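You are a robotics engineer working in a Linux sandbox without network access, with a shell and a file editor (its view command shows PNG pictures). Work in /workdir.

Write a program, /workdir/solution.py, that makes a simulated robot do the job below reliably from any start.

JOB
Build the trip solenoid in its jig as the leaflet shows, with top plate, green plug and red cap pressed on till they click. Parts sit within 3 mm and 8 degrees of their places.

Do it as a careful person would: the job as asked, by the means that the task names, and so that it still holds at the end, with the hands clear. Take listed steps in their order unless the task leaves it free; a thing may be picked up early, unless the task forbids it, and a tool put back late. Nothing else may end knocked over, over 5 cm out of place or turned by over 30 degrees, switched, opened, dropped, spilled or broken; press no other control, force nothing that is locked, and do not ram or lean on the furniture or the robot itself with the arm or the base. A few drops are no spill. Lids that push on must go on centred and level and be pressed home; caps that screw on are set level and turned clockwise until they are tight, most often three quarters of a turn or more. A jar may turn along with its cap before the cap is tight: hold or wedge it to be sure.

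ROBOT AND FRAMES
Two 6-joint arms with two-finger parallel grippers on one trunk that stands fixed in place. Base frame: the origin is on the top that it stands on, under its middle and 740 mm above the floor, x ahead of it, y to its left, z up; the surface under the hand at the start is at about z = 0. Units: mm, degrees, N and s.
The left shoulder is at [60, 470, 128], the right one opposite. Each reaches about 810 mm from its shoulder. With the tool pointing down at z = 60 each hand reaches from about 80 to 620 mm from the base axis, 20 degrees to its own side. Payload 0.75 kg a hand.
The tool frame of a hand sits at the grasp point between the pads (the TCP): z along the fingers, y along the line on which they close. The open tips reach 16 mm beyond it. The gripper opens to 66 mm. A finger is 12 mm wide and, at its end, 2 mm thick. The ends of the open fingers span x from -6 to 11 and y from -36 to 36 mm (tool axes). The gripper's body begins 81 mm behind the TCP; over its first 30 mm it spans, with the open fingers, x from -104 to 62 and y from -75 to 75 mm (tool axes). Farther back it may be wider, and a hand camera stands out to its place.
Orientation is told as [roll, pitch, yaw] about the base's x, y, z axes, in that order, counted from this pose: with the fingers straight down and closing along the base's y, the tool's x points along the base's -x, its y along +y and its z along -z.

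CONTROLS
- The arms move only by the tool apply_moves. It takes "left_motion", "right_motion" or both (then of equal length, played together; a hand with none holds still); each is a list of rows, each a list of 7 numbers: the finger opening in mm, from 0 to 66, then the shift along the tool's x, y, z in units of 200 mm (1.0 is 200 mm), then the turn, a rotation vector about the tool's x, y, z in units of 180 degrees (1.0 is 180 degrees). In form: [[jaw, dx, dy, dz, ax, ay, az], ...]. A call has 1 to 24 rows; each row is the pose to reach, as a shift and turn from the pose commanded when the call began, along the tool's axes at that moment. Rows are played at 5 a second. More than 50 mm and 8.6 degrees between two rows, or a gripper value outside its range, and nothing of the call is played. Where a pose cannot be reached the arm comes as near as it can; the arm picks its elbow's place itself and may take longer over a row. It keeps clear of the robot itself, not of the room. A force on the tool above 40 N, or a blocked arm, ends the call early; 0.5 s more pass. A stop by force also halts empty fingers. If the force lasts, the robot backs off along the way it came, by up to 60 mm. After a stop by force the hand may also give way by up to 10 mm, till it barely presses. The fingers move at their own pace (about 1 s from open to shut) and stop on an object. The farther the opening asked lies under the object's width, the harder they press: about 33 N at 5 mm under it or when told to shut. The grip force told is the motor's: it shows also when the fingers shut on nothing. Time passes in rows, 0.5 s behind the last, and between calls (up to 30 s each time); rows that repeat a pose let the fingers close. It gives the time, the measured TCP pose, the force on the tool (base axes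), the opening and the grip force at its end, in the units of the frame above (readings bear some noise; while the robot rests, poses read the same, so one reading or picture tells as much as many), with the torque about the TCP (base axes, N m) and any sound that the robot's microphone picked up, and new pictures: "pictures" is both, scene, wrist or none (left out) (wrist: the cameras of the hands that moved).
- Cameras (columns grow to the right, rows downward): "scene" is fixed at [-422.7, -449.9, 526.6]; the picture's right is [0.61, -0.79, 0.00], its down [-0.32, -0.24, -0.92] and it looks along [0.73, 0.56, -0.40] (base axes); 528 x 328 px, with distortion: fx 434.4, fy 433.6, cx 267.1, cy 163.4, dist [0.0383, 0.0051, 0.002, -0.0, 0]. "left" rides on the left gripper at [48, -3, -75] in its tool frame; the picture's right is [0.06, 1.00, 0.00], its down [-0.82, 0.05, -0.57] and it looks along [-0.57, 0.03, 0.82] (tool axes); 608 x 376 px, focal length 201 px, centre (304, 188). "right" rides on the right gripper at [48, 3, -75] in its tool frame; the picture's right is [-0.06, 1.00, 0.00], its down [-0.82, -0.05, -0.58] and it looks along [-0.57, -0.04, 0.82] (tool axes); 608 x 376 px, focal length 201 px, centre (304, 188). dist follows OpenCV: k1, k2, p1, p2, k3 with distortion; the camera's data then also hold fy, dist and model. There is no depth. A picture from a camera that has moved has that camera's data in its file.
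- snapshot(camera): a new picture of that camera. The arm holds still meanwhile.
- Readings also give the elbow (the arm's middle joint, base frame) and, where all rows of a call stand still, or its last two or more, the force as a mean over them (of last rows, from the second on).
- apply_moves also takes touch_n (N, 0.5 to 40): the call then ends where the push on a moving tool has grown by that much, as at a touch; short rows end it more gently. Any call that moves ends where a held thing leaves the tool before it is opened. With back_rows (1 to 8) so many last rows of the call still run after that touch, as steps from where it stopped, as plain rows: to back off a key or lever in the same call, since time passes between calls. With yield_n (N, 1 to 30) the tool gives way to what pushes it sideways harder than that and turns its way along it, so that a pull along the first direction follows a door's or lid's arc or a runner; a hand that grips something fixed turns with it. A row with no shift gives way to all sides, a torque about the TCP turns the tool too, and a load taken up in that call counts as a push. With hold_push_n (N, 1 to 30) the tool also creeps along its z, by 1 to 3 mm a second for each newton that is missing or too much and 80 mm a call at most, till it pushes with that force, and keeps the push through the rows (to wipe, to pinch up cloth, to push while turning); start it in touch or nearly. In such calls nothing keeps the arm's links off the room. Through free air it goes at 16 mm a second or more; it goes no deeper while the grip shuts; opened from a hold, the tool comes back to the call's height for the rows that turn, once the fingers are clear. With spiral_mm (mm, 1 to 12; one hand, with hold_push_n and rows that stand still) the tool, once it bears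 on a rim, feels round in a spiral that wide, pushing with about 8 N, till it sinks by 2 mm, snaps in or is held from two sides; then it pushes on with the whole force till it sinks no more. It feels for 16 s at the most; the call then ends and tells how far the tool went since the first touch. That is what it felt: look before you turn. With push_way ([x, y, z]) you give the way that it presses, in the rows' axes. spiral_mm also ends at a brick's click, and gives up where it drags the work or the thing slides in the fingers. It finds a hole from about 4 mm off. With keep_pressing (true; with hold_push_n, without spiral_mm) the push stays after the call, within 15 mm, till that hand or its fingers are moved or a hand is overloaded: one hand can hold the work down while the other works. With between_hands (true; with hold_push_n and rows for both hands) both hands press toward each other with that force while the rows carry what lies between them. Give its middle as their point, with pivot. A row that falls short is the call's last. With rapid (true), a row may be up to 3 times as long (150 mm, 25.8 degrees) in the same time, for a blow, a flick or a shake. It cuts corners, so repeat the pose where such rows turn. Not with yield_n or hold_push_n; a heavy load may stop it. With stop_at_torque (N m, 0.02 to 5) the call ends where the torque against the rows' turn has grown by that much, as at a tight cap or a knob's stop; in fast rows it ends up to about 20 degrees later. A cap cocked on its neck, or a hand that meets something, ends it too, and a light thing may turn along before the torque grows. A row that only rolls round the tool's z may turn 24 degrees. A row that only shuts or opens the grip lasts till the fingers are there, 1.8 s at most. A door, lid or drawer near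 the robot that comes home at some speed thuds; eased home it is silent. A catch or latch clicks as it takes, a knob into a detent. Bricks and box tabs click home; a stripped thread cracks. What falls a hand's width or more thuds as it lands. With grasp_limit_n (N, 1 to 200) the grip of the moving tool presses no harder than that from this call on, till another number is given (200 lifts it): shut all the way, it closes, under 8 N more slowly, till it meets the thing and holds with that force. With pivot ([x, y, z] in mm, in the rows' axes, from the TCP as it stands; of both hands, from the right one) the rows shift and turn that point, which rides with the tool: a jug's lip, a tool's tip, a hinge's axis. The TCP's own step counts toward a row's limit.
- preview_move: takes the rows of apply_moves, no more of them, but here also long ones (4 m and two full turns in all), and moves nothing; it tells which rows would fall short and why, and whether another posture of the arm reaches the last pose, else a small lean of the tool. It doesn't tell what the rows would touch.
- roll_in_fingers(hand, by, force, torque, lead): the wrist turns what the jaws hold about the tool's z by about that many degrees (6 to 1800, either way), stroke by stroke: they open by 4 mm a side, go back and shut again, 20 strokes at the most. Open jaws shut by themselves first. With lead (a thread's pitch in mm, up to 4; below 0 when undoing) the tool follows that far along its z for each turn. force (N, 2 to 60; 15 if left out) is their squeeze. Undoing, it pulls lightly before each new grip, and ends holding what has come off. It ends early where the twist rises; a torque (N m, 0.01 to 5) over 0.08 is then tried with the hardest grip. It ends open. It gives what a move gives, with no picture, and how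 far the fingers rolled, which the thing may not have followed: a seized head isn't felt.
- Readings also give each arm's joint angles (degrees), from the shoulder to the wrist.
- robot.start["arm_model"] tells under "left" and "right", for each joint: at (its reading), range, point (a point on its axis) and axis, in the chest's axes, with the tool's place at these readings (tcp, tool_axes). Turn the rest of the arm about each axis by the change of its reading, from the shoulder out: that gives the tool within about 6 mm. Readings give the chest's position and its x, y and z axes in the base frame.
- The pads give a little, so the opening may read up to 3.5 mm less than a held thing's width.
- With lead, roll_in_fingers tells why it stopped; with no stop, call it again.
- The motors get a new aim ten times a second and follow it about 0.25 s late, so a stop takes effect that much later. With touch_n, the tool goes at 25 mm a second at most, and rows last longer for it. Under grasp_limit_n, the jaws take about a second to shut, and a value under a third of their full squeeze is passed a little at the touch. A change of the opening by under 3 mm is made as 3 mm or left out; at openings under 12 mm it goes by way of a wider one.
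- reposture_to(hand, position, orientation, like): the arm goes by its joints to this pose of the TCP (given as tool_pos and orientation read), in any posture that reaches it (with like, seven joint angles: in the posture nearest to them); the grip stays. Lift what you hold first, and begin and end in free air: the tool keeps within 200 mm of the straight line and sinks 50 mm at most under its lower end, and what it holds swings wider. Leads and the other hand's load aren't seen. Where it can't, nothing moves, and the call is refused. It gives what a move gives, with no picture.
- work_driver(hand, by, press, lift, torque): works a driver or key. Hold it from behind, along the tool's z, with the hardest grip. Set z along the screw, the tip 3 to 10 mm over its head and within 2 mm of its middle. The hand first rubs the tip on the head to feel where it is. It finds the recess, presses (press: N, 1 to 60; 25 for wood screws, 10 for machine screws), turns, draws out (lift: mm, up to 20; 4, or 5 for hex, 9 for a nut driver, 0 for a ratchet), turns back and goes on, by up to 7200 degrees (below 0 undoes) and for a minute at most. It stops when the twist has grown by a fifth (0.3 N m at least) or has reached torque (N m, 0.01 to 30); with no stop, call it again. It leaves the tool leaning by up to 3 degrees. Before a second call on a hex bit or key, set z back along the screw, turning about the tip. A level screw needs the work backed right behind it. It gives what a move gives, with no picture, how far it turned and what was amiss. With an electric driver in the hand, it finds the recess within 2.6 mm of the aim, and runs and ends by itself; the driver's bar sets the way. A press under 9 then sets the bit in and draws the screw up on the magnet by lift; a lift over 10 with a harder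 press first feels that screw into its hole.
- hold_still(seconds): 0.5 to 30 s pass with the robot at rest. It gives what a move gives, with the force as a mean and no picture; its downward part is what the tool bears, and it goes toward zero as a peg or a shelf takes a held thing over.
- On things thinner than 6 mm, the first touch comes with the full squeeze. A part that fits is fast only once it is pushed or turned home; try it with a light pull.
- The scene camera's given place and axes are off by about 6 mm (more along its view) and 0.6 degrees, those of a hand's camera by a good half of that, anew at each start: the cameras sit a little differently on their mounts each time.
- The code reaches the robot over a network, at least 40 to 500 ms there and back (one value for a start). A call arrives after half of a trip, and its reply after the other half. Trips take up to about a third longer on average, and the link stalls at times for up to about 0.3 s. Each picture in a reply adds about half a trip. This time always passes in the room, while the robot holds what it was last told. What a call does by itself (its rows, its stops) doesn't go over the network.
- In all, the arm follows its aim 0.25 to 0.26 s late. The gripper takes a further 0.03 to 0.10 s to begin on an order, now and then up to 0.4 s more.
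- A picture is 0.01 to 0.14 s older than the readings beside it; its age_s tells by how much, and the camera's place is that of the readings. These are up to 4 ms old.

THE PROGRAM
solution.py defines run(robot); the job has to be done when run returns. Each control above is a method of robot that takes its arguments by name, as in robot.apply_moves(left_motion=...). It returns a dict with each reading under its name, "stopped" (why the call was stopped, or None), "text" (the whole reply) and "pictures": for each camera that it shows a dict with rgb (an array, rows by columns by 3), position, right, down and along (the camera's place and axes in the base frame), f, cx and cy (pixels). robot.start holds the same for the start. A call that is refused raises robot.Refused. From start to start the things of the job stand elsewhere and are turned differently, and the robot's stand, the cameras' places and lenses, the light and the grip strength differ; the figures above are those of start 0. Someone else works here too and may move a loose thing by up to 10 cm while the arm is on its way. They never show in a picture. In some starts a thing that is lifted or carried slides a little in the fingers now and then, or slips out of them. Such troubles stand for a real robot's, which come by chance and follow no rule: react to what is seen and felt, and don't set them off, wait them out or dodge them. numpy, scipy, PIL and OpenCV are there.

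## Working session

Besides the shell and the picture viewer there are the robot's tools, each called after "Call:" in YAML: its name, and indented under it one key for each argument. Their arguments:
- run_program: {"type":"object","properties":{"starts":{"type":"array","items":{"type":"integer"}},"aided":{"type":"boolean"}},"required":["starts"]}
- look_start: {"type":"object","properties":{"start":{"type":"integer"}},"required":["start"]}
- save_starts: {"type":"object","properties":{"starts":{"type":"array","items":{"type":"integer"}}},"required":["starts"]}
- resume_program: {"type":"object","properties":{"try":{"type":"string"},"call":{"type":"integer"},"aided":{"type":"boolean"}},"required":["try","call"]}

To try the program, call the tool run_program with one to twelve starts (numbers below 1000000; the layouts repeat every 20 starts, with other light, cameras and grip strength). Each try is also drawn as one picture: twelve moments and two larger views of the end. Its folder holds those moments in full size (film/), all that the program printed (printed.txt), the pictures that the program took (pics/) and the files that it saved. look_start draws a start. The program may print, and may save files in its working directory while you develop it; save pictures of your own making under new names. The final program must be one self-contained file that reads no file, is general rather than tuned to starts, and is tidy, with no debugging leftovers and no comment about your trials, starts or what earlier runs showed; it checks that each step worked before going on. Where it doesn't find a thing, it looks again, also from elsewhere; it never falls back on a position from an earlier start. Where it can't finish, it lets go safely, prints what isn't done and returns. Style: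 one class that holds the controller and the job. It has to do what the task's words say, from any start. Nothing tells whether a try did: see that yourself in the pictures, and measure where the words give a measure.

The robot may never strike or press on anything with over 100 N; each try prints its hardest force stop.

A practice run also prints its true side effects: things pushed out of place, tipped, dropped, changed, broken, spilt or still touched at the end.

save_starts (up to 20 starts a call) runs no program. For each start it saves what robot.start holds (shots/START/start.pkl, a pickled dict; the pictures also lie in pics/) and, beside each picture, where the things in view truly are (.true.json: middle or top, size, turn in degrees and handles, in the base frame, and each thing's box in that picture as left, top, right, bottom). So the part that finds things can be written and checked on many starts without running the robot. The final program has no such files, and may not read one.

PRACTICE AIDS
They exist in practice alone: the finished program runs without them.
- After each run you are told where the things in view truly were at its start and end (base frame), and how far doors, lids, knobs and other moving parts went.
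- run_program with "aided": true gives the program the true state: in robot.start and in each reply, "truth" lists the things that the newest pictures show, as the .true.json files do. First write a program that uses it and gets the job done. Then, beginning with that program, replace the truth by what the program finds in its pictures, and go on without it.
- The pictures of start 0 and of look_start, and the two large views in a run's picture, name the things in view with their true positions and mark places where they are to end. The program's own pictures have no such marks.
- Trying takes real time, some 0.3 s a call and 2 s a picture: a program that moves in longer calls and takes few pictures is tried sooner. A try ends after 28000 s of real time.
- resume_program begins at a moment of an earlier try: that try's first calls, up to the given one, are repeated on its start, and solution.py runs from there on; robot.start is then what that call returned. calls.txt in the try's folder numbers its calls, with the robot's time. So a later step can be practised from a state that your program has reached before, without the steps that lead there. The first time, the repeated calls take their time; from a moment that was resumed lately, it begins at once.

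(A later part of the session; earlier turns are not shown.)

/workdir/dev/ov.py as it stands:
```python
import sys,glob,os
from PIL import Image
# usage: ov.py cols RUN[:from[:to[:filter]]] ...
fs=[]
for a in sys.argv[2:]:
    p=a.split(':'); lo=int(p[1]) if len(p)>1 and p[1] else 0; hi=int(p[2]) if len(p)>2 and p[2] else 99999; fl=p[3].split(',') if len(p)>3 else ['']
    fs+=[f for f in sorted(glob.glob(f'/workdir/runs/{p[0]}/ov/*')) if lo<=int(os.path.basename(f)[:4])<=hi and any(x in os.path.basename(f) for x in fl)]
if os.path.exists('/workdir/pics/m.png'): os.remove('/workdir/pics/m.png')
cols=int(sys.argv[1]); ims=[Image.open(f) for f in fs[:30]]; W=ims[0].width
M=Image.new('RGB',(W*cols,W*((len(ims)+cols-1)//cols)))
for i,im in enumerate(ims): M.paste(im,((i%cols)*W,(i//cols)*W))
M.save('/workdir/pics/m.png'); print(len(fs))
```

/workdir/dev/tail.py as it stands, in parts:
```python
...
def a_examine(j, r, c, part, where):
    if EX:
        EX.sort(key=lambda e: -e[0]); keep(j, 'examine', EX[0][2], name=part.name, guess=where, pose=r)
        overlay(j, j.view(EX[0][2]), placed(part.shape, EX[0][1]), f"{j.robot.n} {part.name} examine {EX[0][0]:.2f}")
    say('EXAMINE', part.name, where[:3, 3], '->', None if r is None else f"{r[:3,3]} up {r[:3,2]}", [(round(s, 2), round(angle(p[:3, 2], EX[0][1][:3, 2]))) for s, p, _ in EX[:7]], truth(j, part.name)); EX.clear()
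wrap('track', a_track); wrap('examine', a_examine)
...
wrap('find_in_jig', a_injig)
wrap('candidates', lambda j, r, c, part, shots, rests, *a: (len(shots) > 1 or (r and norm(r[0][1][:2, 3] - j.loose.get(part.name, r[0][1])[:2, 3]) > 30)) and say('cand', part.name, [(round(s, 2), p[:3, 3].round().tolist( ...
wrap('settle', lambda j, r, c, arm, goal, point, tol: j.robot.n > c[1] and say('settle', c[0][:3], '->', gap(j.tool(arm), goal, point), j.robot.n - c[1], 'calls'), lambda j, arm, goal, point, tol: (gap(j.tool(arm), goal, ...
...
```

```bash
cd /workdir && sed -n '/STATE plunger/,$p' runs/020_start18/trace.txt | cut -c1-200 | grep -v "settle\|travel" | head -150
```

```text
[97] STATE plunger 97 t 239.8
[97]   PLAN plunger right [190.   0.   0.] cost 6.5 tilt 0
[99]   track plunger [ 282.88 -133.53   -1.06] moved [-0.28  2.9  -1.06 -0.  ] score 0.36 sup 0.48/129 truth@99 [285.0, -135.0, 24.0] z[0.0, 48.0] tilt0 yaw27.0
[100]   track plunger [ 283.52 -133.26   -2.53] moved [ 0.64  0.27 -1.47 -0.  ] score 0.39 sup 0.53/131 truth@100 [285.0, -135.0, 24.0] z[0.0, 48.0] tilt0 yaw27.0
[101]   track plunger [ 283.55 -132.44   -2.76] moved [ 0.03  0.82 -0.23  0.  ] score 0.38 sup 0.48/128 truth@101 [285.0, -135.0, 24.0] z[0.0, 48.0] tilt0 yaw27.0
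[102]   hold w8.8 [ 0.92  0.12 49.38] axis [-0.04 -0.03] d [-0.76  0.11 -0.03  0.01 -0.01] sup 0.48/96 truth@102 [285.0, -135.0, 24.0] z[0.0, 48.0] tilt0 yaw27.0
[103]   hold w8.8 [ 0.96  0.25 49.36] axis [-0.05 -0.04] d [ 0.04  0.13 -0.02  0.02 -0.03] sup 0.59/96 truth@103 [284.0, -137.0, 55.0] z[31.0, 79.0] tilt1 yaw27.0
[104]   hold w8.8 [ 1.02  0.24 49.36] axis [-0.05 -0.04] d [ 0.06 -0.01 -0.    0.    0.  ] sup 0.60/97 truth@104 [191.0, -4.0, 81.0] z[57.0, 105.0] tilt0 yaw42.0
[109]   descend 3.7 to -4.5 short 2.6 xy [ 0.43  0.14 -0.36  0.02 -0.03] F [-0.5  3.5 -1.2]
[110]   descend -1.9 to -7.5 short 5.5 xy [ 0.89  1.86  0.02 -0.09 -0.06] F [ 1.3  4.1 -0.4]
[113]   let_go plunger truth@113 [191.0, -2.0, 24.0] z[0.0, 48.0] tilt0 yaw42.0
[113]   track plunger [191.16  -0.12  -0.73] moved [ 0.27 -1.98 -0.73  0.  ] score 0.37 sup 0.49/130 truth@113 [191.0, -2.0, 24.0] z[0.0, 48.0] tilt0 yaw42.0
[113]   PLAN plunger left seats cost 1.5 tilt 0
[115]   track plunger [188.97  -5.26  -0.59] moved [-1.92 -7.12 -0.59 -0.  ] score 0.61 sup 0.82/131 truth@115 [191.0, -2.0, 24.0] z[0.0, 48.0] tilt0 yaw42.0
[116]   track plunger [189.23  -5.33  -1.12] moved [ 0.26 -0.06 -0.53 -0.  ] score 0.51 sup 0.69/130 truth@116 [191.0, -2.0, 24.0] z[0.0, 48.0] tilt0 yaw42.0
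[117]   track plunger [188.96  -5.14  -0.76] moved [-0.28  0.18  0.35 -0.  ] score 0.53 sup 0.72/130 truth@117 [191.0, -2.0, 24.0] z[0.0, 48.0] tilt0 yaw42.0
[120]   hold w8.6 [ 1.38  0.24 47.41] axis [ 0.26 -0.25] d [ 0.07  0.09  0.01 -0.01 -0.01] sup 0.76/94 truth@120 [191.0, -3.0, 24.0] z[0.0, 48.0] tilt0 yaw42.0
[121]   hold w8.8 [-0.46  0.42 47.39] axis [ 0.28 -0.26] d [-1.84  0.18 -0.03 -0.02 -0.  ] sup 0.43/94 truth@121 [191.0, -2.0, 45.0] z[21.0, 69.0] tilt0 yaw48.0
[122]   hold w8.8 [ 0.1   0.35 47.39] axis [ 0.26 -0.24] d [ 0.56 -0.08  0.    0.01  0.  ] sup 0.35/88 truth@122 [349.0, 52.0, 92.0] z[68.0, 116.0] tilt1 yaw63.0
[122]   jig [ 0.51 -1.88  1.48  1.05  0.16  0.45] yoke [ 0.05 -0.07  0.09] 0.77 sup 0.78/1279
[128]    descend 75.3 to 61.0 short 13.3 xy [ 0.81 -4.08 -0.21 -0.66 -0.12] F [  4.  -10.5  13. ]
[128]   feel SETBACK the plunger is not held as it seems
[128]  attempt SETBACK the plunger is not held as it seems
[132]   hold w8.8 [ 1.04  0.4  47.41] axis [ 0.26 -0.25] d [ 0.94  0.05  0.02  0.   -0.01] sup 0.46/96 truth@132 [193.0, 12.0, 60.0] z[35.0, 86.0] tilt9 yaw49.0
[139]   descend 11.2 to -4.5 short 12.3 xy [ 1.93 -6.31 -1.08 -0.26  0.05] F [ 1.4 -0.4  8.5]
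[142]   let_go plunger truth@142 [191.0, 12.0, 24.0] z[0.0, 48.0] tilt0 yaw49.0
[142]   track plunger [189.25   4.69  -0.23] moved [-3.56  9.13 -0.23  0.  ] score 0.37 sup 0.52/129 truth@142 [191.0, 12.0, 24.0] z[0.0, 48.0] tilt0 yaw49.0
[143]   EXAMINE plunger [192.82  -4.45   0.  ] -> [187.34   8.55  -0.6 ] up [-0.  0.  1.] [(np.float64(0.73), 0), (np.float64(0.37), 90), (np.float64(0.35), 90), (np.float64(0.24), 90), (np.float64(0.
[143]   PLAN plunger left seats cost 1.5 tilt 0
[144]   track plunger [188.97   9.15  -0.94] moved [ 1.64  0.6  -0.33 -0.  ] score 0.55 sup 0.74/130 truth@144 [191.0, 12.0, 24.0] z[0.0, 48.0] tilt0 yaw49.0
[145]   track plunger [189.12   9.12  -1.42] moved [ 0.15 -0.03 -0.49 -0.  ] score 0.56 sup 0.75/130 truth@145 [191.0, 12.0, 24.0] z[0.0, 48.0] tilt0 yaw49.0
[146]   track plunger [188.94   9.14  -1.25] moved [-0.18  0.02  0.18  0.  ] score 0.54 sup 0.70/130 truth@146 [191.0, 12.0, 24.0] z[0.0, 48.0] tilt0 yaw49.0
[148]   hold w8.8 [ 1.52  0.11 47.36] axis [-0.19 -0.01] d [ 0.22  0.1  -0.01  0.01 -0.02] sup 0.82/97 truth@148 [191.0, 12.0, 24.0] z[0.0, 48.0] tilt0 yaw49.0
[149]   hold w8.8 [ 1.49  0.02 47.35] axis [-0.19  0.03] d [-0.03 -0.09 -0.01  0.   -0.01] sup 0.84/97 truth@149 [191.0, 12.0, 60.0] z[36.0, 84.0] tilt0 yaw49.0
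[150]   hold w8.8 [ 1.8   0.02 47.35] axis [-0.2   0.02] d [ 0.3  -0.    0.01  0.01  0.  ] sup 0.79/97 truth@150 [349.0, 51.0, 104.0] z[80.0, 128.0] tilt1 yaw64.0
[150]   jig [ 0.42 -2.12  1.6   0.93  0.3   0.59] yoke [ 0.05 -0.02  0.19] 0.80 sup 0.79/1282
[154]    descend 72.1 to 61.1 short 2.1 xy [-0.15 -0.6   0.53  0.44  0.04] F [-3.7  4.3 -4. ]
[155]    descend 63.2 to 58.1 short 4.9 xy [ 0.19 -1.1   0.49  0.3  -0.06] F [  7.9 -13.2   7.2]
[159]   FEEL plunger [ 1.31 -0.08 -2.53]
[160]    hold w8.8 [ 2.76  0.02 44.86] axis [-0.17 -0.01] d [-0.34  0.08  0.04 -0.03  0.  ] sup 0.83/99 truth@160 [352.0, 48.0, 90.0] z[66.0, 115.0] tilt1 yaw64.0
[160]    jig [ 0.46 -1.9   0.97  0.95  0.39  0.63] yoke [ 0.07 -0.01  0.25] 0.78 sup 0.76/1255
[161]    descend 67.6 to 60.0 short 0.2 xy [-0.41 -0.32  0.77  0.34 -0.06] F [  6.1 -10.3   0.2]
[161]   THREAD plunger 64 at 59.2 calls 2
[162]   feed 53 at 55.2 calls 1 [-0.36 -0.64 -0.19 -0.02  0.02] F [ 0.7 -0.5  1.4]
[163]   descend 56.2 to 48.5 short 5.2 xy [ 0.01 -0.51  0.09 -0.09  0.03] F [-2.7  6.3 -1.6]
[166]   let_go plunger truth@166 [351.0, 48.0, 76.0] z[52.0, 100.0] tilt0 yaw64.0
[166]    jig [ 0.63 -2.23  1.57  0.97  0.2   0.53] yoke [ 0.06 -0.07  0.13] 0.75 sup 0.76/1395
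[166]   INJIG plunger [-0.02  0.03 -0.02 -0.07  0.05  0.  ] [np.float64(0.82), np.float64(0.52)] truth@166 [351.0, 48.0, 76.0] z[52.0, 100.0] tilt0 yaw64.0
[166] STATE plate 166 t 397.4
[166]   PLAN plate right [190.     0.     0.05] cost 7.0 tilt 0
[168]   cand plate [(np.float64(0.89), [344.0, -75.0, 0.0])]
[168]  attempt SETBACK the plate has been moved
[172]   EXAMINE plate [343.64 -75.47   0.05] -> [342.53 -76.66   3.34] up [ 0. -0.  1.] [(np.float64(0.61), 0), (np.float64(0.6), 0), (np.float64(0.6), 0), (np.float64(0.3), 0), (np.float64(0.3), 0), 
[172]   PLAN plate right [190.     0.     0.05] cost 7.0 tilt 0
[173]   track plate [344.06 -76.77   4.21] moved [ 1.54 -0.12  0.87 -0.04] score 0.68 sup 0.71/374 truth@173 [346.0, -78.0, 8.0] z[0.0, 16.0] tilt0 yaw-30.0
[174]   track plate [344.06 -76.95   4.71] moved [ 0.   -0.18  0.5  -0.04] score 0.72 sup 0.77/343 truth@174 [346.0, -78.0, 8.0] z[0.0, 16.0] tilt0 yaw-30.0
[175]   track plate [344.11 -77.04   4.96] moved [ 0.04 -0.09  0.25  0.15] score 0.69 sup 0.78/332 truth@175 [346.0, -78.0, 8.0] z[0.0, 16.0] tilt0 yaw-30.0
[176]   hold w25.6 [ 1.31 -0.03 25.76] axis [0.06 0.1 ] d [ 0.2  -0.01  0.02 -0.02  0.16] sup 0.80/312 truth@176 [347.0, -79.0, 8.0] z[0.0, 16.0] tilt0 yaw-30.0
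[177]   hold w25.6 [ 1.43  0.06 25.83] axis [0.08 0.1 ] d [ 0.12  0.09  0.07 -0.02 -0.19] sup 0.78/312 truth@177 [346.0, -79.0, 38.0] z[30.0, 46.0] tilt1 yaw-30.0
[178]   hold w25.6 [ 1.13 -0.14 25.88] axis [0.05 0.1 ] d [-0.31 -0.2   0.04  0.02  0.12] sup 0.84/312 truth@178 [193.0, 0.0, 56.0] z[47.0, 64.0] tilt1 yaw30.0
[181]   descend 5.7 to -4.5 short 9.2 xy [ 1.06  1.56  0.25 -0.21 -0.03] F [ -3.5 -12.3  -1.5]
[184]   let_go plate truth@184 [193.0, 2.0, 8.0] z[0.0, 16.0] tilt0 yaw30.0
[184]   track plate [190.64   2.02   3.95] moved [-0.42  0.46  3.9   0.15] score 0.74 sup 0.77/373 truth@184 [193.0, 2.0, 8.0] z[0.0, 16.0] tilt0 yaw30.0
[184]   PLAN plate left seats cost 2.0 tilt 0
[186]   track plate [189.43  -0.68  -0.08] moved [-1.62 -2.25 -0.13  0.7 ] score 0.83 sup 0.89/360 truth@186 [193.0, 2.0, 8.0] z[0.0, 16.0] tilt0 yaw30.0
[187]   track plate [189.72  -0.72  -0.07] moved [ 0.28 -0.04  0.01  0.07] score 0.86 sup 0.92/343 truth@187 [193.0, 2.0, 8.0] z[0.0, 16.0] tilt0 yaw30.0
[188]   track plate [189.72  -0.38   0.23] moved [0.   0.34 0.3  0.08] score 0.85 sup 0.94/331 truth@188 [193.0, 2.0, 8.0] z[0.0, 16.0] tilt0 yaw30.0
[190]   hold w25.6 [ 1.26 -0.01 26.55] axis [0.33 0.15] d [0.16 0.02 0.01 0.   0.19] sup 0.94/307 truth@190 [193.0, 2.0, 8.0] z[0.0, 16.0] tilt0 yaw30.0
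[191]   hold w25.6 [ 1.32  0.06 26.57] axis [0.35 0.15] d [ 0.05  0.07  0.02 -0.02 -0.14] sup 0.91/307 truth@191 [192.0, 4.0, 41.0] z[33.0, 50.0] tilt1 yaw30.0
[192]   hold w25.6 [ 1.3   0.07 26.59] axis [0.34 0.15] d [-0.01  0.01  0.03  0.    0.12] sup 0.89/307 truth@192 [349.0, 49.0, 115.0] z[107.0, 123.0] tilt0 yaw89.0
[192]   jig [ 0.79 -1.65  1.1   0.67  0.27  0.46] yoke [ 0.16 -0.18  0.11] 0.79 sup 0.78/1036
[198]    hold w25.6 [ 1.3   0.08 26.59] axis [0.34 0.15] d [-0.    0.01 -0.    0.    0.02] sup 0.88/307 truth@198 [351.0, 48.0, 112.0] z[104.0, 120.0] tilt0 yaw90.0
[198]    jig [ 0.77 -1.88  1.42  0.85  0.35  0.33] yoke [ 0.17 -0.15  0.01] 0.81 sup 0.78/1045
[199]    descend 104.4 to 96.4 short 0.8 xy [ 0.3  -0.87 -0.65  0.05 -0.22] F [-0.1 -1.8 -4.2]
[199]   THREAD plate 100 at 95.8 calls 6
[201]    hold w25.6 [ 1.3   0.11 26.58] axis [0.34 0.16] d [ 0.    0.03 -0.01  0.   -0.04] sup 0.89/307 truth@201 [351.0, 48.0, 105.0] z[97.0, 114.0] tilt1 yaw90.0
[201]    jig [ 0.71 -2.15  1.11  1.    0.37  0.28] yoke [ 0.16 -0.16  0.1 ] 0.81 sup 0.76/1041
[202]    descend 97.5 to 88.1 short 1.1 xy [ 0.48 -0.32  0.08  0.57 -0.14] F [ 5.  -7.2 -1.1]
[202]   THREAD plate 92 at 88.1 calls 3
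[203]   feed 76 at 79.4 calls 1 [ 0.91 -0.66 -0.05 -0.14  0.06] F [ 1.6 -1.6  0.1]
[205]    hold w25.6 [ 1.32  0.05 26.58] axis [0.34 0.15] d [ 0.02 -0.06 -0.   -0.    0.02] sup 0.88/294 truth@205 [351.0, 48.0, 86.0] z[77.0, 95.0] tilt2 yaw90.0
[205]    jig [ 0.7  -1.93  1.02  0.74  0.65  0.39] yoke [ 0.19 -0.25  0.09] 0.75 sup 0.72/1021
[206]    descend 78.2 to 69.0 short 4.0 xy [ 0.32 -0.02  1.05  0.25 -0.  ] F [-6.1  8.3 -5.3]
[207]    descend 73.1 to 66.0 short 6.9 xy [ 0.57 -0.35  1.04  0.25 -0.11] F [ 5.8 -9.6  7. ]
[211]    descend 76.4 to 69.0 short 4.5 xy [ 0.87 -0.15  1.22  0.38 -0.04] F [-5.4  8.8 -6.5]
[218]    descend 78.1 to 69.0 short -0.7 xy [-0.15  0.81  1.98  1.11  0.01] F [-4.7  7.5 -6.8]
[218]   THREAD plate 73 at 67.3 calls 15
[219]   descend 68.3 to 61.5 short 5.8 xy [-0.44  0.75  1.99  1.34  0.1 ] F [-6.6  9.4 -1.8]
[220]   lean 10 moved [-0.23  0.46 -1.29] F [ 2.4 -4.3 14.8] w 25.6
[221]   lean 13 moved [ 0.   0.  -0.2] F [ 0.7 -2.9 18.1] w 25.6
[222]   lean 16 moved [ 0.07 -0.19 -1.47] F [-3.4  4.2 16.2] w 25.6
[223]        TEXT heard: snap
[223]   lean 19 moved [-0.55  0.41 -0.68] F [-2.2  2.5 20.2] w 25.6
[226]   let_go plate truth@226 [350.0, 50.0, 73.0] z[65.0, 81.0] tilt0 yaw90.0
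[226]    jig [ 0.9  -1.86  0.88  0.5   0.33  0.42] yoke [ 0.22 -0.23  0.05] 0.78 sup 0.71/963
[226]   INJIG plate [-0.69  0.58 -0.17  0.21 -0.39 -0.22] [np.float64(0.9), np.float64(0.15), np.float64(0.2), np.float64(0.42)] truth@226 [350.0, 50.0, 73.0] z[65.0, 81.0] tilt0 yaw90.0
[226] STATE plug 226 t 535.4
[227]   EXAMINE plug [191.96 104.3    6.5 ] -> [176.55 101.03   5.12] up [ 0.87 -0.49 -0.  ] [(np.float64(0.92), 0), (np.float64(0.91), 0), (np.float64(0.91), 0), (np.float64(0.84), 91), (np.float64(0
[227]   PLAN plug left [290.  240.    6.5] cost 15.9 tilt 0
[228]   track plug [177.   101.89   4.64] moved [ 0.45  0.86 -0.48  0.23] score 0.72 sup 0.77/106 truth@228 [189.0, 98.0, 7.0] z[0.0, 13.0] tilt90 yaw60.0
[229]   track plug [177.06 101.83   4.74] moved [ 0.06 -0.05  0.1   0.35] score 0.88 sup 0.93/107 truth@229 [189.0, 98.0, 7.0] z[0.0, 13.0] tilt90 yaw60.0
[230]   track plug [176.75 101.89   5.03] moved [-0.31  0.06  0.29  0.16] score 0.77 sup 0.88/105 truth@230 [189.0, 98.0, 7.0] z[0.0, 13.0] tilt90 yaw60.0
[232]   hold w21.2 [14.4   0.04 14.02] axis [-57.3    0.23] d [-0.07  0.08 -0.01  0.01 -0.03] sup 0.92/105 truth@232 [189.0, 98.0, 7.0] z[0.0, 13.0] tilt90 yaw61.0
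[233]   hold w21.2 [14.41 -0.01 13.99] axis [-57.3    0.27] d [ 0.01 -0.04 -0.03  0.01 -0.03] sup 0.89/105 truth@233 [188.0, 99.0, 44.0] z[37.0, 51.0] tilt90 yaw61.0
[234]   hold w21.2 [14.4  -0.03 13.99] axis [-57.29   0.28] d [-0.01 -0.03  0.   -0.   -0.01] sup 0.90/105 truth@234 [303.0, 235.0, 65.0] z[58.0, 71.0] tilt90 yaw59.0
[237]   descend 11.7 to 2.0 short 3.3 xy [ 0.38 -0.01  0.32  0.32 -0.09] F [ 0.9 -0.4 -0.4]
[238]   descend 5.3 to -1.0 short 6.2 xy [ 0.68 -0.43  0.33  0.33  0.01] F [ 0.3 -0.2 10. ]
[241]   let_go plug truth@241 [304.0, 235.0, 7.0] z[0.0, 13.0] tilt90 yaw59.0
[241]   track plug [290.62 239.4    5.32] moved [-0.06 -0.17 -1.18 -0.24] score 0.75 sup 0.80/106 truth@241 [304.0, 235.0, 7.0] z[0.0, 13.0] tilt90 yaw59.0
[242]   EXAMINE plug [290.68 239.57   6.5 ] -> [290.22 238.49   5.02] up [ 0.85 -0.52 -0.  ] [(np.float64(0.92), 0), (np.float64(0.92), 0), (np.float64(0.92), 1), (np.float64(0.82), 90), (np.float64(0
[242]   PLAN plug left [ 210.   -120.      0.05] cost 10.8 tilt 40
[243]   track plug [290.23 239.29   4.83] moved [ 0.02  0.8  -0.19  0.49] score 0.69 sup 0.85/114 truth@243 [304.0, 235.0, 7.0] z[0.0, 13.0] tilt90 yaw59.0
[244]   track plug [289.95 239.45   5.31] moved [-0.28  0.15  0.47  0.19] score 0.57 sup 0.75/114 truth@244 [304.0, 235.0, 7.0] z[0.0, 13.0] tilt90 yaw59.0
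[245]   track plug [289.96 239.25   6.05] moved [ 0.01 -0.19  0.74  0.43] score 0.42 sup 0.74/114 truth@245 [304.0, 235.0, 7.0] z[0.0, 13.0] tilt90 yaw59.0
[246]   hold w21.2 [11.93 -0.04 22.94] axis [-44.09   0.26] d [-0.06  0.03 -0.01  0.    0.03] sup 0.73/113 truth@246 [304.0, 235.0, 7.0] z[0.0, 13.0] tilt90 yaw59.0
[247]   hold w21.2 [11.98 -0.05 22.9 ] axis [-44.09   0.13] d [ 0.05 -0.02 -0.03  0.    0.17] sup 0.76/113 truth@247 [304.0, 235.0, 41.0] z[34.0, 48.0] tilt90 yaw59.0
[249]   hold w21.2 [12.   -0.03 22.94] axis [-44.08   0.31] d [ 0.02  0.02  0.04 -0.01 -0.23] sup 0.69/113 truth@249 [214.0, -117.0, 62.0] z[51.0, 73.0] tilt0 yaw-31.0
[252]   descend 5.6 to -4.5 short 5.2 xy [ 0.59 -1.37 -0.06 -0.06  0.25] F [0.  0.6 0.4]
[255]   let_go plug truth@255 [212.0, -119.0, 11.0] z[0.0, 22.0] tilt0 yaw-30.0
[255]   track plug [ 210.19 -121.4     0.53] moved [-0.4  -0.03  0.48 -0.64] score 0.80 sup 0.87/118 truth@255 [212.0, -119.0, 11.0] z[0.0, 22.0] tilt0 yaw-30.0
[255]   PLAN plug left seats cost 4.7 tilt 25
[256]   track plug [ 209.33 -123.08    0.01] moved [-1.26 -1.71 -0.04 -0.53] score 0.69 sup 0.74/117 truth@256 [212.0, -119.0, 11.0] z[0.0, 22.0] tilt0 yaw-30.0
[257]   track plug [ 209.48 -122.96   -0.02] moved [ 0.16  0.12 -0.03  0.23] score 0.71 sup 0.80/113 truth@257 [212.0, -119.0, 11.0] z[0.0, 22.0] tilt0 yaw-30.0
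[258]   track plug [ 209.51 -122.46    0.54] moved [ 0.02  0.5   0.56 -0.06] score 0.69 sup 0.81/113 truth@258 [212.0, -119.0, 11.0] z[0.0, 22.0] tilt0 yaw-30.0
[263]   hold w21.2 [ 7.59  0.   24.19] axis [-24.28   0.23] d [ 0.14  0.03 -0.    0.02 -0.24] sup 0.79/113 truth@263 [212.0, -119.0, 11.0] z[0.0, 22.0] tilt0 yaw-31.0
[264]   hold w21.2 [ 7.57 -0.01 24.18] axis [-24.3    0.27] d [-0.02 -0.01 -0.01  0.02 -0.09] sup 0.80/113 truth@264 [212.0, -119.0, 42.0] z[31.0, 53.0] tilt0 yaw-31.0
[266]   hold w20.8 [ 9.29 -0.09 24.26] axis [-24.3    0.03] d [ 1.72 -0.08  0.08 -0.01  0.57] sup 0.77/113 truth@266 [318.0, 52.0, 56.0] z[45.0, 68.0] tilt1 yaw90.0
[266]   jig [ 0.09 -0.2   0.19  0.18  0.64  0.98] yoke [ 0.42 -0.07  0.68] 0.74 sup 0.76/1198
[270]    descend 43.2 to 34.0 short 7.8 xy [ 1.46 -1.58  0.34 -0.08 -0.03] F [-1.8  0.7  2.3]
[274]   FEEL plug [-2.9   0.18  4.93]
[275]    hold w20.8 [ 6.45  0.3  29.15] axis [-24.3    0.24] d [ 0.07  0.22 -0.05  0.   -0.49] sup 0.72/99 truth@275 [317.0, 49.0, 54.0] z[43.0, 66.0] tilt2 yaw91.0
[275]    jig [-0.06 -0.46  0.39  0.16  0.7   1.  ] yoke [ 0.37 -0.09  0.62] 0.73 sup 0.77/1178
[276]    descend 41.8 to 33.8 short 4.9 xy [ 1.16 -0.86 -0.08  0.07  0.04] F [-2.9  5.4 -1.9]
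[282]    descend 41.3 to 33.8 short 4.6 xy [ 1.11 -1.62 -0.11  0.48 -0.18] F [ 0.9 -0.4 -1.4]
[285]    descend 41.2 to 33.8 short 5.1 xy [ 0.97 -0.65  0.25  0.59 -0.03] F [-0.7  3.6 -2.9]
[288]    hold w20.8 [ 6.47  0.3  29.16] axis [-24.3    0.26] d [ 0.02 -0.    0.01  0.   -0.05] sup 0.59/99 truth@288 [317.0, 48.0, 55.0] z[44.0, 66.0] tilt2 yaw90.0
[288]    jig [ 0.08 -0.39  0.11  0.16  0.72  0.78] yoke [ 0.36 -0.1   0.42] 0.71 sup 0.76/1184
[291]    descend 42.8 to 33.5 short 5.2 xy [ 1.6  -1.33  0.06  0.26  0.17] F [ 1.5 -1.9 -0.4]
[294]    descend 40.9 to 33.5 short 5.2 xy [ 0.8  -0.58  0.75  0.36 -0.01] F [-0.5  3.6 -2. ]
[297]    descend 41.1 to 33.5 short 5.1 xy [ 0.88 -0.89  0.5   0.67  0.15] F [ 0.5 -1.9 -0.9]
[300]    hold w20.8 [ 6.41  0.16 29.15] axis [-24.3    0.35] d [-0.07 -0.14 -0.   -0.   -0.22] sup 0.59/98 truth@300 [317.0, 48.0, 54.0] z[43.0, 65.0] tilt2 yaw90.0
[300]    jig [ 0.24 -0.45  0.4   0.12  0.82  0.81] yoke [ 0.32 -0.11  0.47] 0.75 sup 0.76/1175
[302]    descend 42.1 to 33.8 short 4.7 xy [ 1.01 -1.59  0.5   0.15 -0.12] F [ 2.2 -5.3  0.3]
[306]    descend 42.0 to 33.8 short 4.9 xy [ 1.46 -1.54 -0.02 -0.07 -0.03] F [ 1.8 -4.7 -0.9]
[309]    descend 42.2 to 33.8 short 4.8 xy [ 1.05 -1.49 -0.46  0.03 -0.14] F [ 2.  -5.2  0.2]
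[313]    hold w20.8 [ 6.29  0.24 29.15] axis [-24.29   0.36] d [-0.12  0.08 -0.01 -0.01 -0.03] sup 0.58/99 truth@313 [318.0, 49.0, 56.0] z[45.0, 67.0] tilt1 yaw90.0
[313]    jig [ 0.08 -0.49  0.12  0.33  0.78  0.91] yoke [ 0.45 -0.09  0.62] 0.73 sup 0.74/1208
[315]    descend 42.5 to 33.5 short 5.2 xy [ 1.05 -1.03 -0.15 -0.24 -0.15] F [ 0.6 -1.1 -0.7]
[321]    descend 42.2 to 33.6 short 5.3 xy [ 0.7  -0.86 -0.12  0.27  0.22] F [ 0.9 -2.6  0. ]
[326]    descend 42.2 to 33.5 short 4.4 xy [ 1.21 -1.42 -0.41 -0.24 -0.08] F [ 0.6 -1.4 -0.6]
```

```bash
cd /workdir && sed -n '/STATE plug/,$p' runs/020_start18/trace.txt | cut -c1-200 | grep -v "settle\|travel" | awk -F'[][]' '$2>326' | head -48; python dev/ov.py 6 020_start18:263:276 020_start18:99:103:plunger 020_start18:115:122:plunger 020_start18:173:173 020_start18:166:166
```

```text
[333]    hold w20.8 [ 6.64  0.21 29.16] axis [-24.3    0.23] d [ 0.35 -0.03  0.01  0.01  0.3 ] sup 0.69/99 truth@333 [317.0, 50.0, 55.0] z[44.0, 66.0] tilt1 yaw90.0
[333]    jig [ 0.09 -0.28  0.21  0.23  0.79  0.89] yoke [ 0.29 -0.08  0.49] 0.72 sup 0.77/1190
[334]    descend 41.7 to 33.6 short 4.0 xy [ 0.77 -1.29  0.    0.06 -0.05] F [ 1.4 -5.5 -0.8]
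[335]    descend 37.6 to 30.6 short 7.0 xy [ 1.   -1.58 -0.   -0.04 -0.15] F [-1.   1.8 -0.4]
[339]    descend 42.9 to 33.6 short 4.0 xy [ 0.24 -0.47 -0.38  0.77 -0.35] F [-1.   0.3 -0.6]
[340]    descend 37.7 to 30.6 short 7.2 xy [ 0.91 -1.8  -0.64  0.67 -0.27] F [-2.1  7.  -0.8]
[344]    descend 42.7 to 33.6 short 4.3 xy [ 0.71 -0.8  -0.17 -0.03  0.06] F [ 0.6 -2.5  1.2]
[347]    hold w20.8 [ 6.63  0.19 29.16] axis [-24.3    0.21] d [-0.01 -0.02 -0.    0.    0.05] sup 0.72/99 truth@347 [316.0, 50.0, 54.0] z[43.0, 65.0] tilt0 yaw90.0
[347]    jig [ 0.14 -0.53  0.37  0.22  0.88  0.91] yoke [ 0.4  -0.09  0.54] 0.74 sup 0.75/1163
[348]    descend 41.1 to 33.9 short 3.9 xy [ 1.05 -0.52  0.22  0.5   0.03] F [ 0.8 -3.4  0. ]
[349]    descend 37.7 to 30.9 short 6.8 xy [ 1.41 -1.02  0.29  0.49 -0.23] F [ 1.5 -3.1  4.2]
[352]    descend 40.9 to 33.8 short 4.0 xy [ 0.48 -0.13 -0.39  0.49  0.24] F [-0.6  2.  -1. ]
[353]    descend 37.8 to 30.8 short 6.8 xy [ 0.87 -0.86 -0.34  0.49 -0.22] F [-3.   6.4 -0.5]
[357]    descend 42.9 to 33.8 short 3.9 xy [ 0.79 -1.06  0.12 -0.02 -0.08] F [ 2.  -9.3  4.1]
[358]    descend 37.7 to 30.8 short 0.2 xy [ 0.96  0.03  0.83  0.26 -0.11] F [ 2.  -2.8 -3.1]
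[358]   THREAD plug 38 at 30.2 calls 84
[359]   descend 31.0 to 28.3 short 2.4 xy [ 2.2   0.85  0.65  0.56 -0.01] F [ 1.5 -0.5  0.9]
[360]   descend 30.7 to 25.3 short 5.4 xy [ 2.49  0.    0.46  0.66 -0.19] F [-0.8  2.9  3.6]
[361]        TEXT heard: snap
[361]   lean 10 moved [-2.03  0.47 -1.24] F [ 6.3 -0.9 15. ] w 20.8
[364]   let_go plug truth@364 [318.0, 49.0, 43.0] z[32.0, 54.0] tilt0 yaw91.0
[364]    jig [-0.25 -0.39  0.2   0.09  0.49  0.46] yoke [-0.05 -0.07  0.14] 0.76 sup 0.80/1432
[364]   INJIG plug [-0.08 -0.15  5.99 -0.32  0.05 -0.04] [np.float64(0.53), np.float64(0.56)] truth@364 [318.0, 49.0, 43.0] z[32.0, 54.0] tilt0 yaw91.0
[364]   PLAN plug right seats cost 8.7 tilt 25
[366]   track plug [317.53  50.81  37.23] moved [ 0.2   1.59 -0.76  1.43] score 0.33 sup 0.69/114 truth@366 [318.0, 49.0, 43.0] z[32.0, 54.0] tilt0 yaw91.0
[367]   track plug [318.1   50.6   36.79] moved [ 0.57 -0.21 -0.44 -1.02] score 0.33 sup 0.68/114 truth@367 [318.0, 49.0, 43.0] z[32.0, 54.0] tilt0 yaw91.0
[368]   track plug [317.43  50.39  37.31] moved [-0.67 -0.21  0.52 -0.44] score 0.37 sup 0.76/113 truth@368 [318.0, 49.0, 43.0] z[32.0, 54.0] tilt0 yaw91.0
[372]   hold w21.2 [ 7.4  -0.12 25.41] axis [-23.97   0.09] d [-0.06 -0.09  0.01  0.01  0.03] sup 0.74/112 truth@372 [318.0, 49.0, 43.0] z[32.0, 54.0] tilt0 yaw92.0
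[373]   hold w21.2 [ 8.21 -0.14 25.4 ] axis [-23.98   0.03] d [ 0.81 -0.02 -0.01  0.01  0.13] sup 0.46/113 truth@373 [314.0, 49.0, 62.0] z[50.0, 74.0] tilt11 yaw91.0
[374]        TEXT stops so far: 1, the hardest at 40 N / stopped in row 8 (right hand): the force on the tool passed its limit at 40 N (the readings are from after the stop); the commanded pose is now
[374]    play SETBACK the right arm was stopped: stopped in row 8 (right hand): the force on the tool passed its limit at 40 N (the readings are from after the stop); the commanded pose is now the mea
[374]  attempt SETBACK the right arm was stopped: stopped in row 8 (right hand): the force on the tool passed its limit at 40 N (the readings are from after the stop); the commanded pose is now the me
[375]       TEXT stops so far: 1, the hardest at 40 N
[376]       TEXT stops so far: 1, the hardest at 40 N
[377]       TEXT stops so far: 1, the hardest at 40 N
[378]        TEXT stops so far: 2, the hardest at 40 N / stopped in row 3 (right hand): the force on the tool passed its limit at 40 N (the readings are from after the stop); the commanded pose is now
[378]    play SETBACK the right arm was stopped: stopped in row 3 (right hand): the force on the tool passed its limit at 40 N (the readings are from after the stop); the commanded pose is now the mea
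[378]  recover SETBACK the right arm was stopped: stopped in row 3 (right hand): the force on the tool passed its limit at 40 N (the readings are from after the stop); the commanded pose is now the me
[379]       TEXT stops so far: 2, the hardest at 40 N
[380]       TEXT stops so far: 2, the hardest at 40 N
[381]       TEXT stops so far: 2, the hardest at 40 N
[382]        TEXT stops so far: 3, the hardest at 40 N / stopped in row 4 (right hand): the force on the tool passed its limit at 40 N (the readings are from after the stop); the commanded pose is now
[382]    play SETBACK the right arm was stopped: stopped in row 4 (right hand): the force on the tool passed its limit at 40 N (the readings are from after the stop); the commanded pose is now the mea
[382]  recover SETBACK the right arm was stopped: stopped in row 4 (right hand): the force on the tool passed its limit at 40 N (the readings are from after the stop); the commanded pose is now the me
[383]       TEXT stops so far: 3, the hardest at 40 N
[384]       TEXT stops so far: 3, the hardest at 40 N
[385]       TEXT stops so far: 4, the hardest at 40 N / stopped in row 9 (right hand): the force on the tool passed its limit at 40 N (the readings are from after the stop); the commanded pose is now 
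[385]   play SETBACK the right arm was stopped: stopped in row 9 (right hand): the force on the tool passed its limit at 40 N (the readings are from after the stop); the commanded pose is now the meas
21
```

View /workdir/pics/m.png

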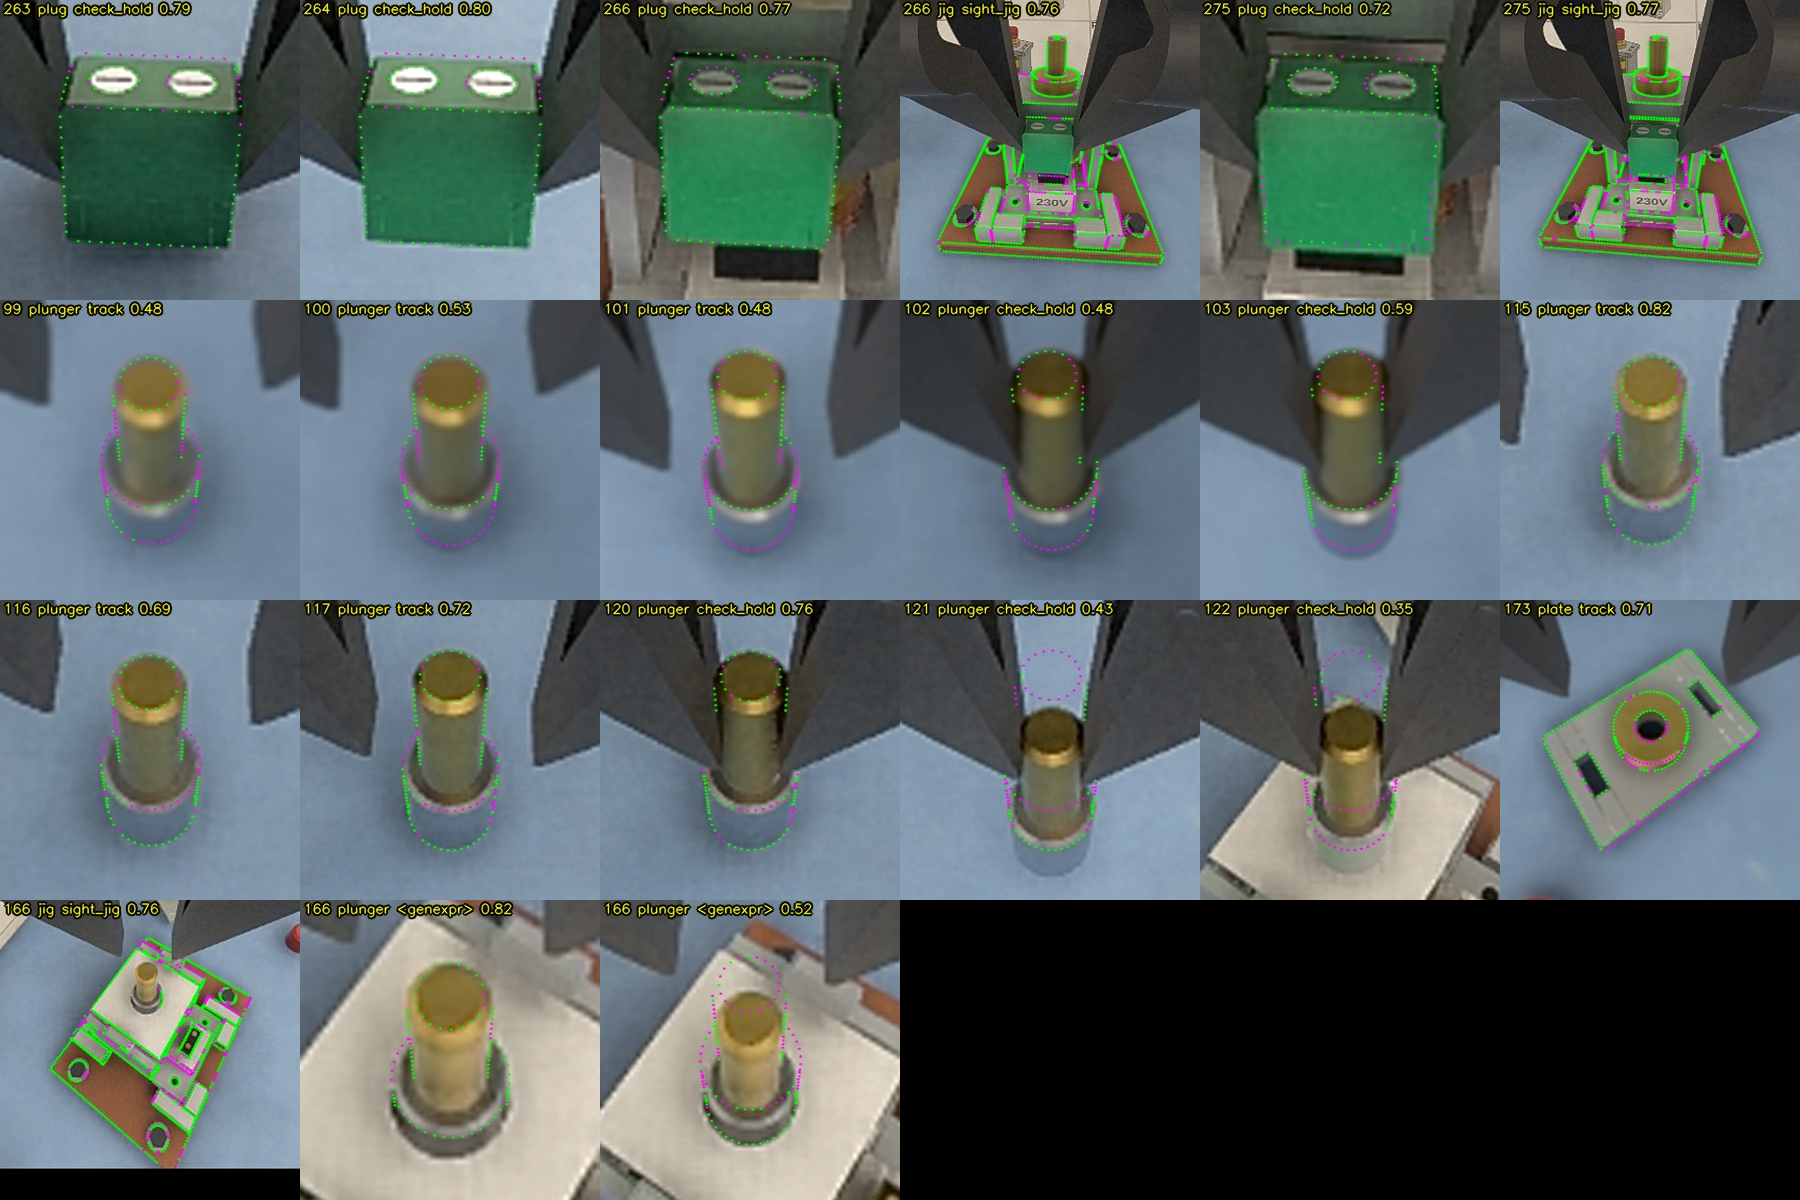

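```bash
cd /workdir && sed -i 's/\[(round(s, 2), round(angle/[(round(float(s), 2), round(angle/; s/\[round(f\[.support.\], 2) for/[round(float(f["support"]), 2) for/; s/\[(round(s, 2), p\[:3, 3\]/[(round(float(s), 2), p[:3, 3]/' dev/tail.py && for r in 020_start0 020_start6; do grep -E "FEEL|THREAD|INJIG|SETBACK|EXAMINE|snap|cand" runs/$r/trace.txt | sed 's/np.float64//g; s/  */ /g' | cut -c1-190; echo; done; grep -E "track spring" runs/020_start*/trace.txt | cut -c10-130
```

```text
[23] cand coil [((0.75), [208.0, 227.0, 0.0]), ((0.74), [209.0, 229.0, 0.0]), ((0.67), [208.0, 229.0, 0.0]), ((0.64), [207.0, 233.0, 0.0])]
[23] cand plate [((0.83), [341.0, -268.0, 0.0]), ((0.82), [338.0, -271.0, 0.0])]
[23] cand plug [((0.82), [333.0, -83.0, 6.0]), ((0.81), [332.0, -84.0, 6.0])]
[23] cand cap [((0.82), [209.0, -144.0, 0.0]), ((0.82), [209.0, -145.0, 0.0])]
[23] cand core [((0.85), [274.0, 41.0, 0.0]), ((0.83), [273.0, 41.0, 0.0]), ((0.4), [-79.0, 219.0, 0.0]), ((0.25), [260.0, 567.0, 0.0])]
[23] cand plunger [((0.61), [141.0, -102.0, 0.0]), ((0.6), [140.0, -104.0, 0.0]), ((0.52), [144.0, -107.0, 0.0])]
[23] cand spring [((0.66), [361.0, -120.0, 0.0]), ((0.66), [360.0, -122.0, 0.0]), ((0.58), [56.0, 13.0, 0.0]), ((0.47), [-71.0, -30.0, 0.0])]
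[25] cand spring [((0.59), [283.0, -155.0, 0.0])]
[37] FEEL core [ 0.34 -0.02 -0.67]
[39] THREAD core 16 at 11.0 calls 2
[44] INJIG core [ 0.24 -0.24 0.04 -0.22 0.48 -0. ] [(0.83), (0.75)] truth@44 [351.0, 49.0, 27.0] z[11.0, 42.0] tilt0 yaw-141.0
[75] FEEL spring [ 2.45 -0.16 -4.86]
[77] THREAD spring 43 at 37.3 calls 2
[81] INJIG spring [ 0.6 0.13 6.99 -0.25 -0.1 0. ] [(0.64), (0.67)] truth@81 [351.0, 48.0, 44.0] z[36.0, 52.0] tilt0 yaw-21.0
[82] attempt SETBACK the spring is not where it was
[86] INJIG spring [ 0.25 -0.25 0.04 0.18 0.13 -0.01] [(0.74), (0.51)] truth@86 [351.0, 48.0, 44.0] z[36.0, 52.0] tilt0 yaw-21.0
[96] THREAD coil 73 at 68.5 calls 2
[101] THREAD coil 52 at 45.9 calls 4
[102] THREAD coil 36 at 32.0 calls 0
[108] INJIG coil [ 0.64 -0.6 0.12 0.07 0.04 -0.01] [(0.77), (0.16), (0.13), (0.15)] truth@108 [342.0, 49.0, 40.0] z[16.0, 64.0] tilt0 yaw-90.0
[142] FEEL plunger [ 1.1 -0.07 -2.19]
[144] THREAD plunger 64 at 58.1 calls 2
[150] INJIG plunger [ 0.24 0.39 -0.02 -0.16 0.1 0.01] [(0.74), (0.49)] truth@150 [352.0, 49.0, 76.0] z[52.0, 100.0] tilt0 yaw113.0
[182] THREAD plate 100 at 92.8 calls 2
[188] THREAD plate 92 at 86.1 calls 6
[227] THREAD plate 73 at 67.8 calls 38
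[232] TEXT heard: snap
[235] INJIG plate [-0.98 0.88 -0.05 -0.41 -0.47 -0.6 ] [(0.89), (0.13), (0.14), (0.45)] truth@235 [350.0, 50.0, 73.0] z[65.0, 81.0] tilt0 yaw89.0
[237] EXAMINE plug [333.12 -83.03 6.5 ] -> [331.03 -84.2 4.73] up [0.56 0.83 0. ] [((0.75), 0), ((0.7), 0), ((0.67), 3), ((0.67), 180), ((0.66), 88), ((0.65), 5), ((0.65), 89)] truth@237 [33
[253] EXAMINE plug [ 290.83 -238.84 6.5 ] -> [ 302.65 -220.18 4.53] up [-0.5 -0.87 -0. ] [((0.73), 0), ((0.7), 179), ((0.7), 179), ((0.69), 91), ((0.69), 180), ((0.68), 90), ((0.65), 90)] tr
[285] FEEL plug [-0.71 0.04 1.15]
[312] THREAD plug 38 at 32.4 calls 27
[315] TEXT heard: snap
[318] INJIG plug [-0.73 -0.37 -0.12 0.06 -0.72 0.74] [(0.67), (0.41)] truth@318 [318.0, 49.0, 43.0] z[32.0, 54.0] tilt0 yaw-89.0
[349] FEEL cap [ 1.06 -0.07 -2.03]
[351] THREAD cap 100 at 95.1 calls 2
[355] TEXT heard: snap
[358] INJIG cap [-0.51 0.26 -0.05 -0.14 -0.02 -0. ] [(0.84), (0.31)] truth@358 [349.0, 49.0, 99.0] z[90.0, 108.0] tilt0 yaw161.0

[24] cand coil [((0.83), [187.0, 168.0, 0.0]), ((0.83), [189.0, 169.0, 0.0]), ((0.82), [191.0, 164.0, 0.0]), ((0.81), [190.0, 172.0, 0.0])]
[24] cand plate [((0.72), [213.0, -151.0, 0.0]), ((0.72), [213.0, -152.0, 0.0]), ((0.32), [332.0, 259.0, 0.0]), ((0.29), [326.0, 269.0, 0.0])]
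[24] cand plug [((0.75), [247.0, -77.0, 6.0]), ((0.74), [248.0, -77.0, 6.0])]
[24] cand cap [((0.75), [196.0, -14.0, 0.0]), ((0.74), [197.0, -15.0, 0.0])]
[24] cand core [((0.79), [345.0, -23.0, 0.0]), ((0.78), [345.0, -26.0, 0.0]), ((0.57), [-48.0, 265.0, 0.0]), ((0.23), [325.0, 256.0, 0.0])]
[24] cand plunger [((0.72), [309.0, 227.0, -0.0]), ((0.72), [311.0, 228.0, 0.0])]
[24] cand spring [((0.75), [141.0, 68.0, 0.0]), ((0.74), [141.0, 68.0, 0.0]), ((0.68), [-51.0, -29.0, 0.0]), ((0.59), [734.0, 212.0, 0.0])]
[46] FEEL core [ 0.48 -0.04 -0.91]
[48] THREAD core 16 at 11.5 calls 2
[53] INJIG core [ 0.13 -0.27 0.04 -0.27 0.3 0. ] [(0.71), (0.6)] truth@53 [301.0, 49.0, 27.0] z[11.0, 42.0] tilt0 yaw-135.0
[67] FEEL spring [ 0.47 -0.03 -0.87]
[70] THREAD spring 43 at 38.4 calls 3
[74] INJIG spring [ 0.07 0.09 -0. 0.04 -0.12 -0. ] [(0.64), (0.6)] truth@74 [301.0, 48.0, 44.0] z[36.0, 52.0] tilt0 yaw-128.0
[86] THREAD coil 73 at 67.3 calls 2
[94] THREAD coil 52 at 46.9 calls 7
[102] THREAD coil 36 at 32.0 calls 7
[107] INJIG coil [ 0.34 -0.17 0.14 0.52 0.3 0.31] [(0.78), (0.16), (0.13), (0.25)] truth@107 [292.0, 50.0, 40.0] z[16.0, 64.0] tilt0 yaw-90.0
[122] FEEL plunger [ 1.5 -0.11 -2.96]
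[124] THREAD plunger 64 at 59.6 calls 2
[130] INJIG plunger [ 0.08 -0.01 0. 0.4 0.34 0.02] [(0.73), (0.45)] truth@130 [301.0, 49.0, 76.0] z[52.0, 100.0] tilt0 yaw-171.0
[163] THREAD plate 100 at 96.2 calls 8
[165] THREAD plate 92 at 88.2 calls 2
[168] THREAD plate 73 at 66.6 calls 2
[170] TEXT heard: snap
[173] INJIG plate [-0.42 0.6 -0.02 -0.59 -0.19 -0.14] [(0.82), (0.23), (0.22), (0.43)] truth@173 [300.0, 50.0, 73.0] z[65.0, 81.0] tilt0 yaw90.0
[175] EXAMINE plug [247.28 -76.84 6.5 ] -> [249.25 -77.84 5.42] up [ 0.23 0.97 -0. ] [((0.89), 0), ((0.86), 2), ((0.86), 2), ((0.74), 90), ((0.73), 88), ((0.72), 87), ((0.59), 9)] truth@175 
[193] EXAMINE plug [180.99 131.58 6.5 ] -> [193.85 147.93 4.53] up [-0.51 -0.86 0. ] [((0.75), 0), ((0.74), 1), ((0.74), 1), ((0.64), 89), ((0.59), 92), ((0.59), 90), ((0.43), 15)] truth@193
[229] FEEL plug [-2.59 -0.07 4. ]
[367] thread SETBACK the plug does not go in
[367] attempt SETBACK the plug does not go in
[379] EXAMINE plug [180.67 130.45 0.05] -> [178.4 130.49 22.67] up [ 0. 0. -1.] [((0.95), 0), ((0.94), 0), ((0.94), 0), ((0.82), 90), ((0.82), 90), ((0.81), 90), ((0.73), 0)] truth@379 [183.
[398] EXAMINE plug [290.99 238.57 6.5 ] -> [295.01 237.16 5. ] up [ 0.86 0.51 -0. ] [((0.79), 0), ((0.78), 1), ((0.77), 1), ((0.67), 89), ((0.66), 93), ((0.6), 87), ((0.44), 77)] truth@398 [
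[435] FEEL plug [-0.84 -0.03 1.29]
[478] THREAD plug 38 at 34.3 calls 43
[482] TEXT heard: snap
[485] INJIG plug [-0.71 -0.26 -0.08 0.01 0.16 0.14] [(0.81), (0.5)] truth@485 [268.0, 49.0, 43.0] z[32.0, 54.0] tilt0 yaw-91.0
[500] FEEL cap [ 1.16 -0.09 -2.18]
[502] THREAD cap 100 at 94.6 calls 2
[506] TEXT heard: snap
[509] INJIG cap [-0.35 0.04 -0.03 0.02 0.16 0. ] [(0.71), (0.31)] truth@509 [299.0, 49.0, 99.0] z[90.0, 108.0] tilt0 yaw-28.0

start0/trace.txt:[46]   track spring [ 359.14 -122.53   -0.64] moved [-1.78 -2.74 -0.64  0.  ] score 0.53 sup 0.75/97 tru
start0/trace.txt:[47]   track spring [ 358.82 -122.57   -2.23] moved [-0.32 -0.05 -1.59 -0.  ] score 0.42 sup 0.58/97 tru
start0/trace.txt:[48]   track spring [ 358.74 -122.03   -4.19] moved [-0.08  0.54 -1.96 -0.  ] score 0.63 sup 0.80/97 tru
start0/trace.txt:[60]   track spring [191.01   0.8   -0.87] moved [ 0.59  0.03 -0.87  0.  ] score 0.37 sup 0.54/97 truth@
start0/trace.txt:[62]   track spring [191.54  -2.93  -0.79] moved [ 1.12 -3.7  -0.79 -0.  ] score 0.50 sup 0.69/97 truth@
start0/trace.txt:[63]   track spring [191.49  -3.29  -2.29] moved [-0.05 -0.35 -1.5   0.  ] score 0.49 sup 0.68/97 truth@
start0/trace.txt:[64]   track spring [191.28  -3.87  -2.49] moved [-0.21 -0.59 -0.2   0.  ] score 0.55 sup 0.72/97 truth@
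start0/trace.txt:[82]   track spring [338.48  51.65  43.02] moved [-13.06   3.36   0.03  -0.  ] score 0.19 sup 0.38/97 tr
start18/trace.txt:[45]   track spring [324.72 172.16  -0.47] moved [-0.67 -0.12 -0.47  0.  ] score 0.64 sup 0.76/97 truth
start18/trace.txt:[46]   track spring [324.77 172.68  -1.07] moved [ 0.06  0.52 -0.61 -0.  ] score 0.56 sup 0.70/97 truth
start18/trace.txt:[47]   track spring [325.12 172.55  -2.36] moved [ 0.35 -0.13 -1.28 -0.  ] score 0.70 sup 0.84/97 truth
start6/trace.txt:[54]   track spring [141.34  69.13  -0.12] moved [-0.08  1.25 -0.12  0.  ] score 0.44 sup 0.61/97 truth@
start6/trace.txt:[55]   track spring [141.57  68.6   -0.8 ] moved [ 0.23 -0.53 -0.68  0.  ] score 0.34 sup 0.47/97 truth@
start6/trace.txt:[56]   track spring [141.58  68.52  -0.96] moved [ 0.01 -0.09 -0.16 -0.  ] score 0.40 sup 0.54/97 truth@
```

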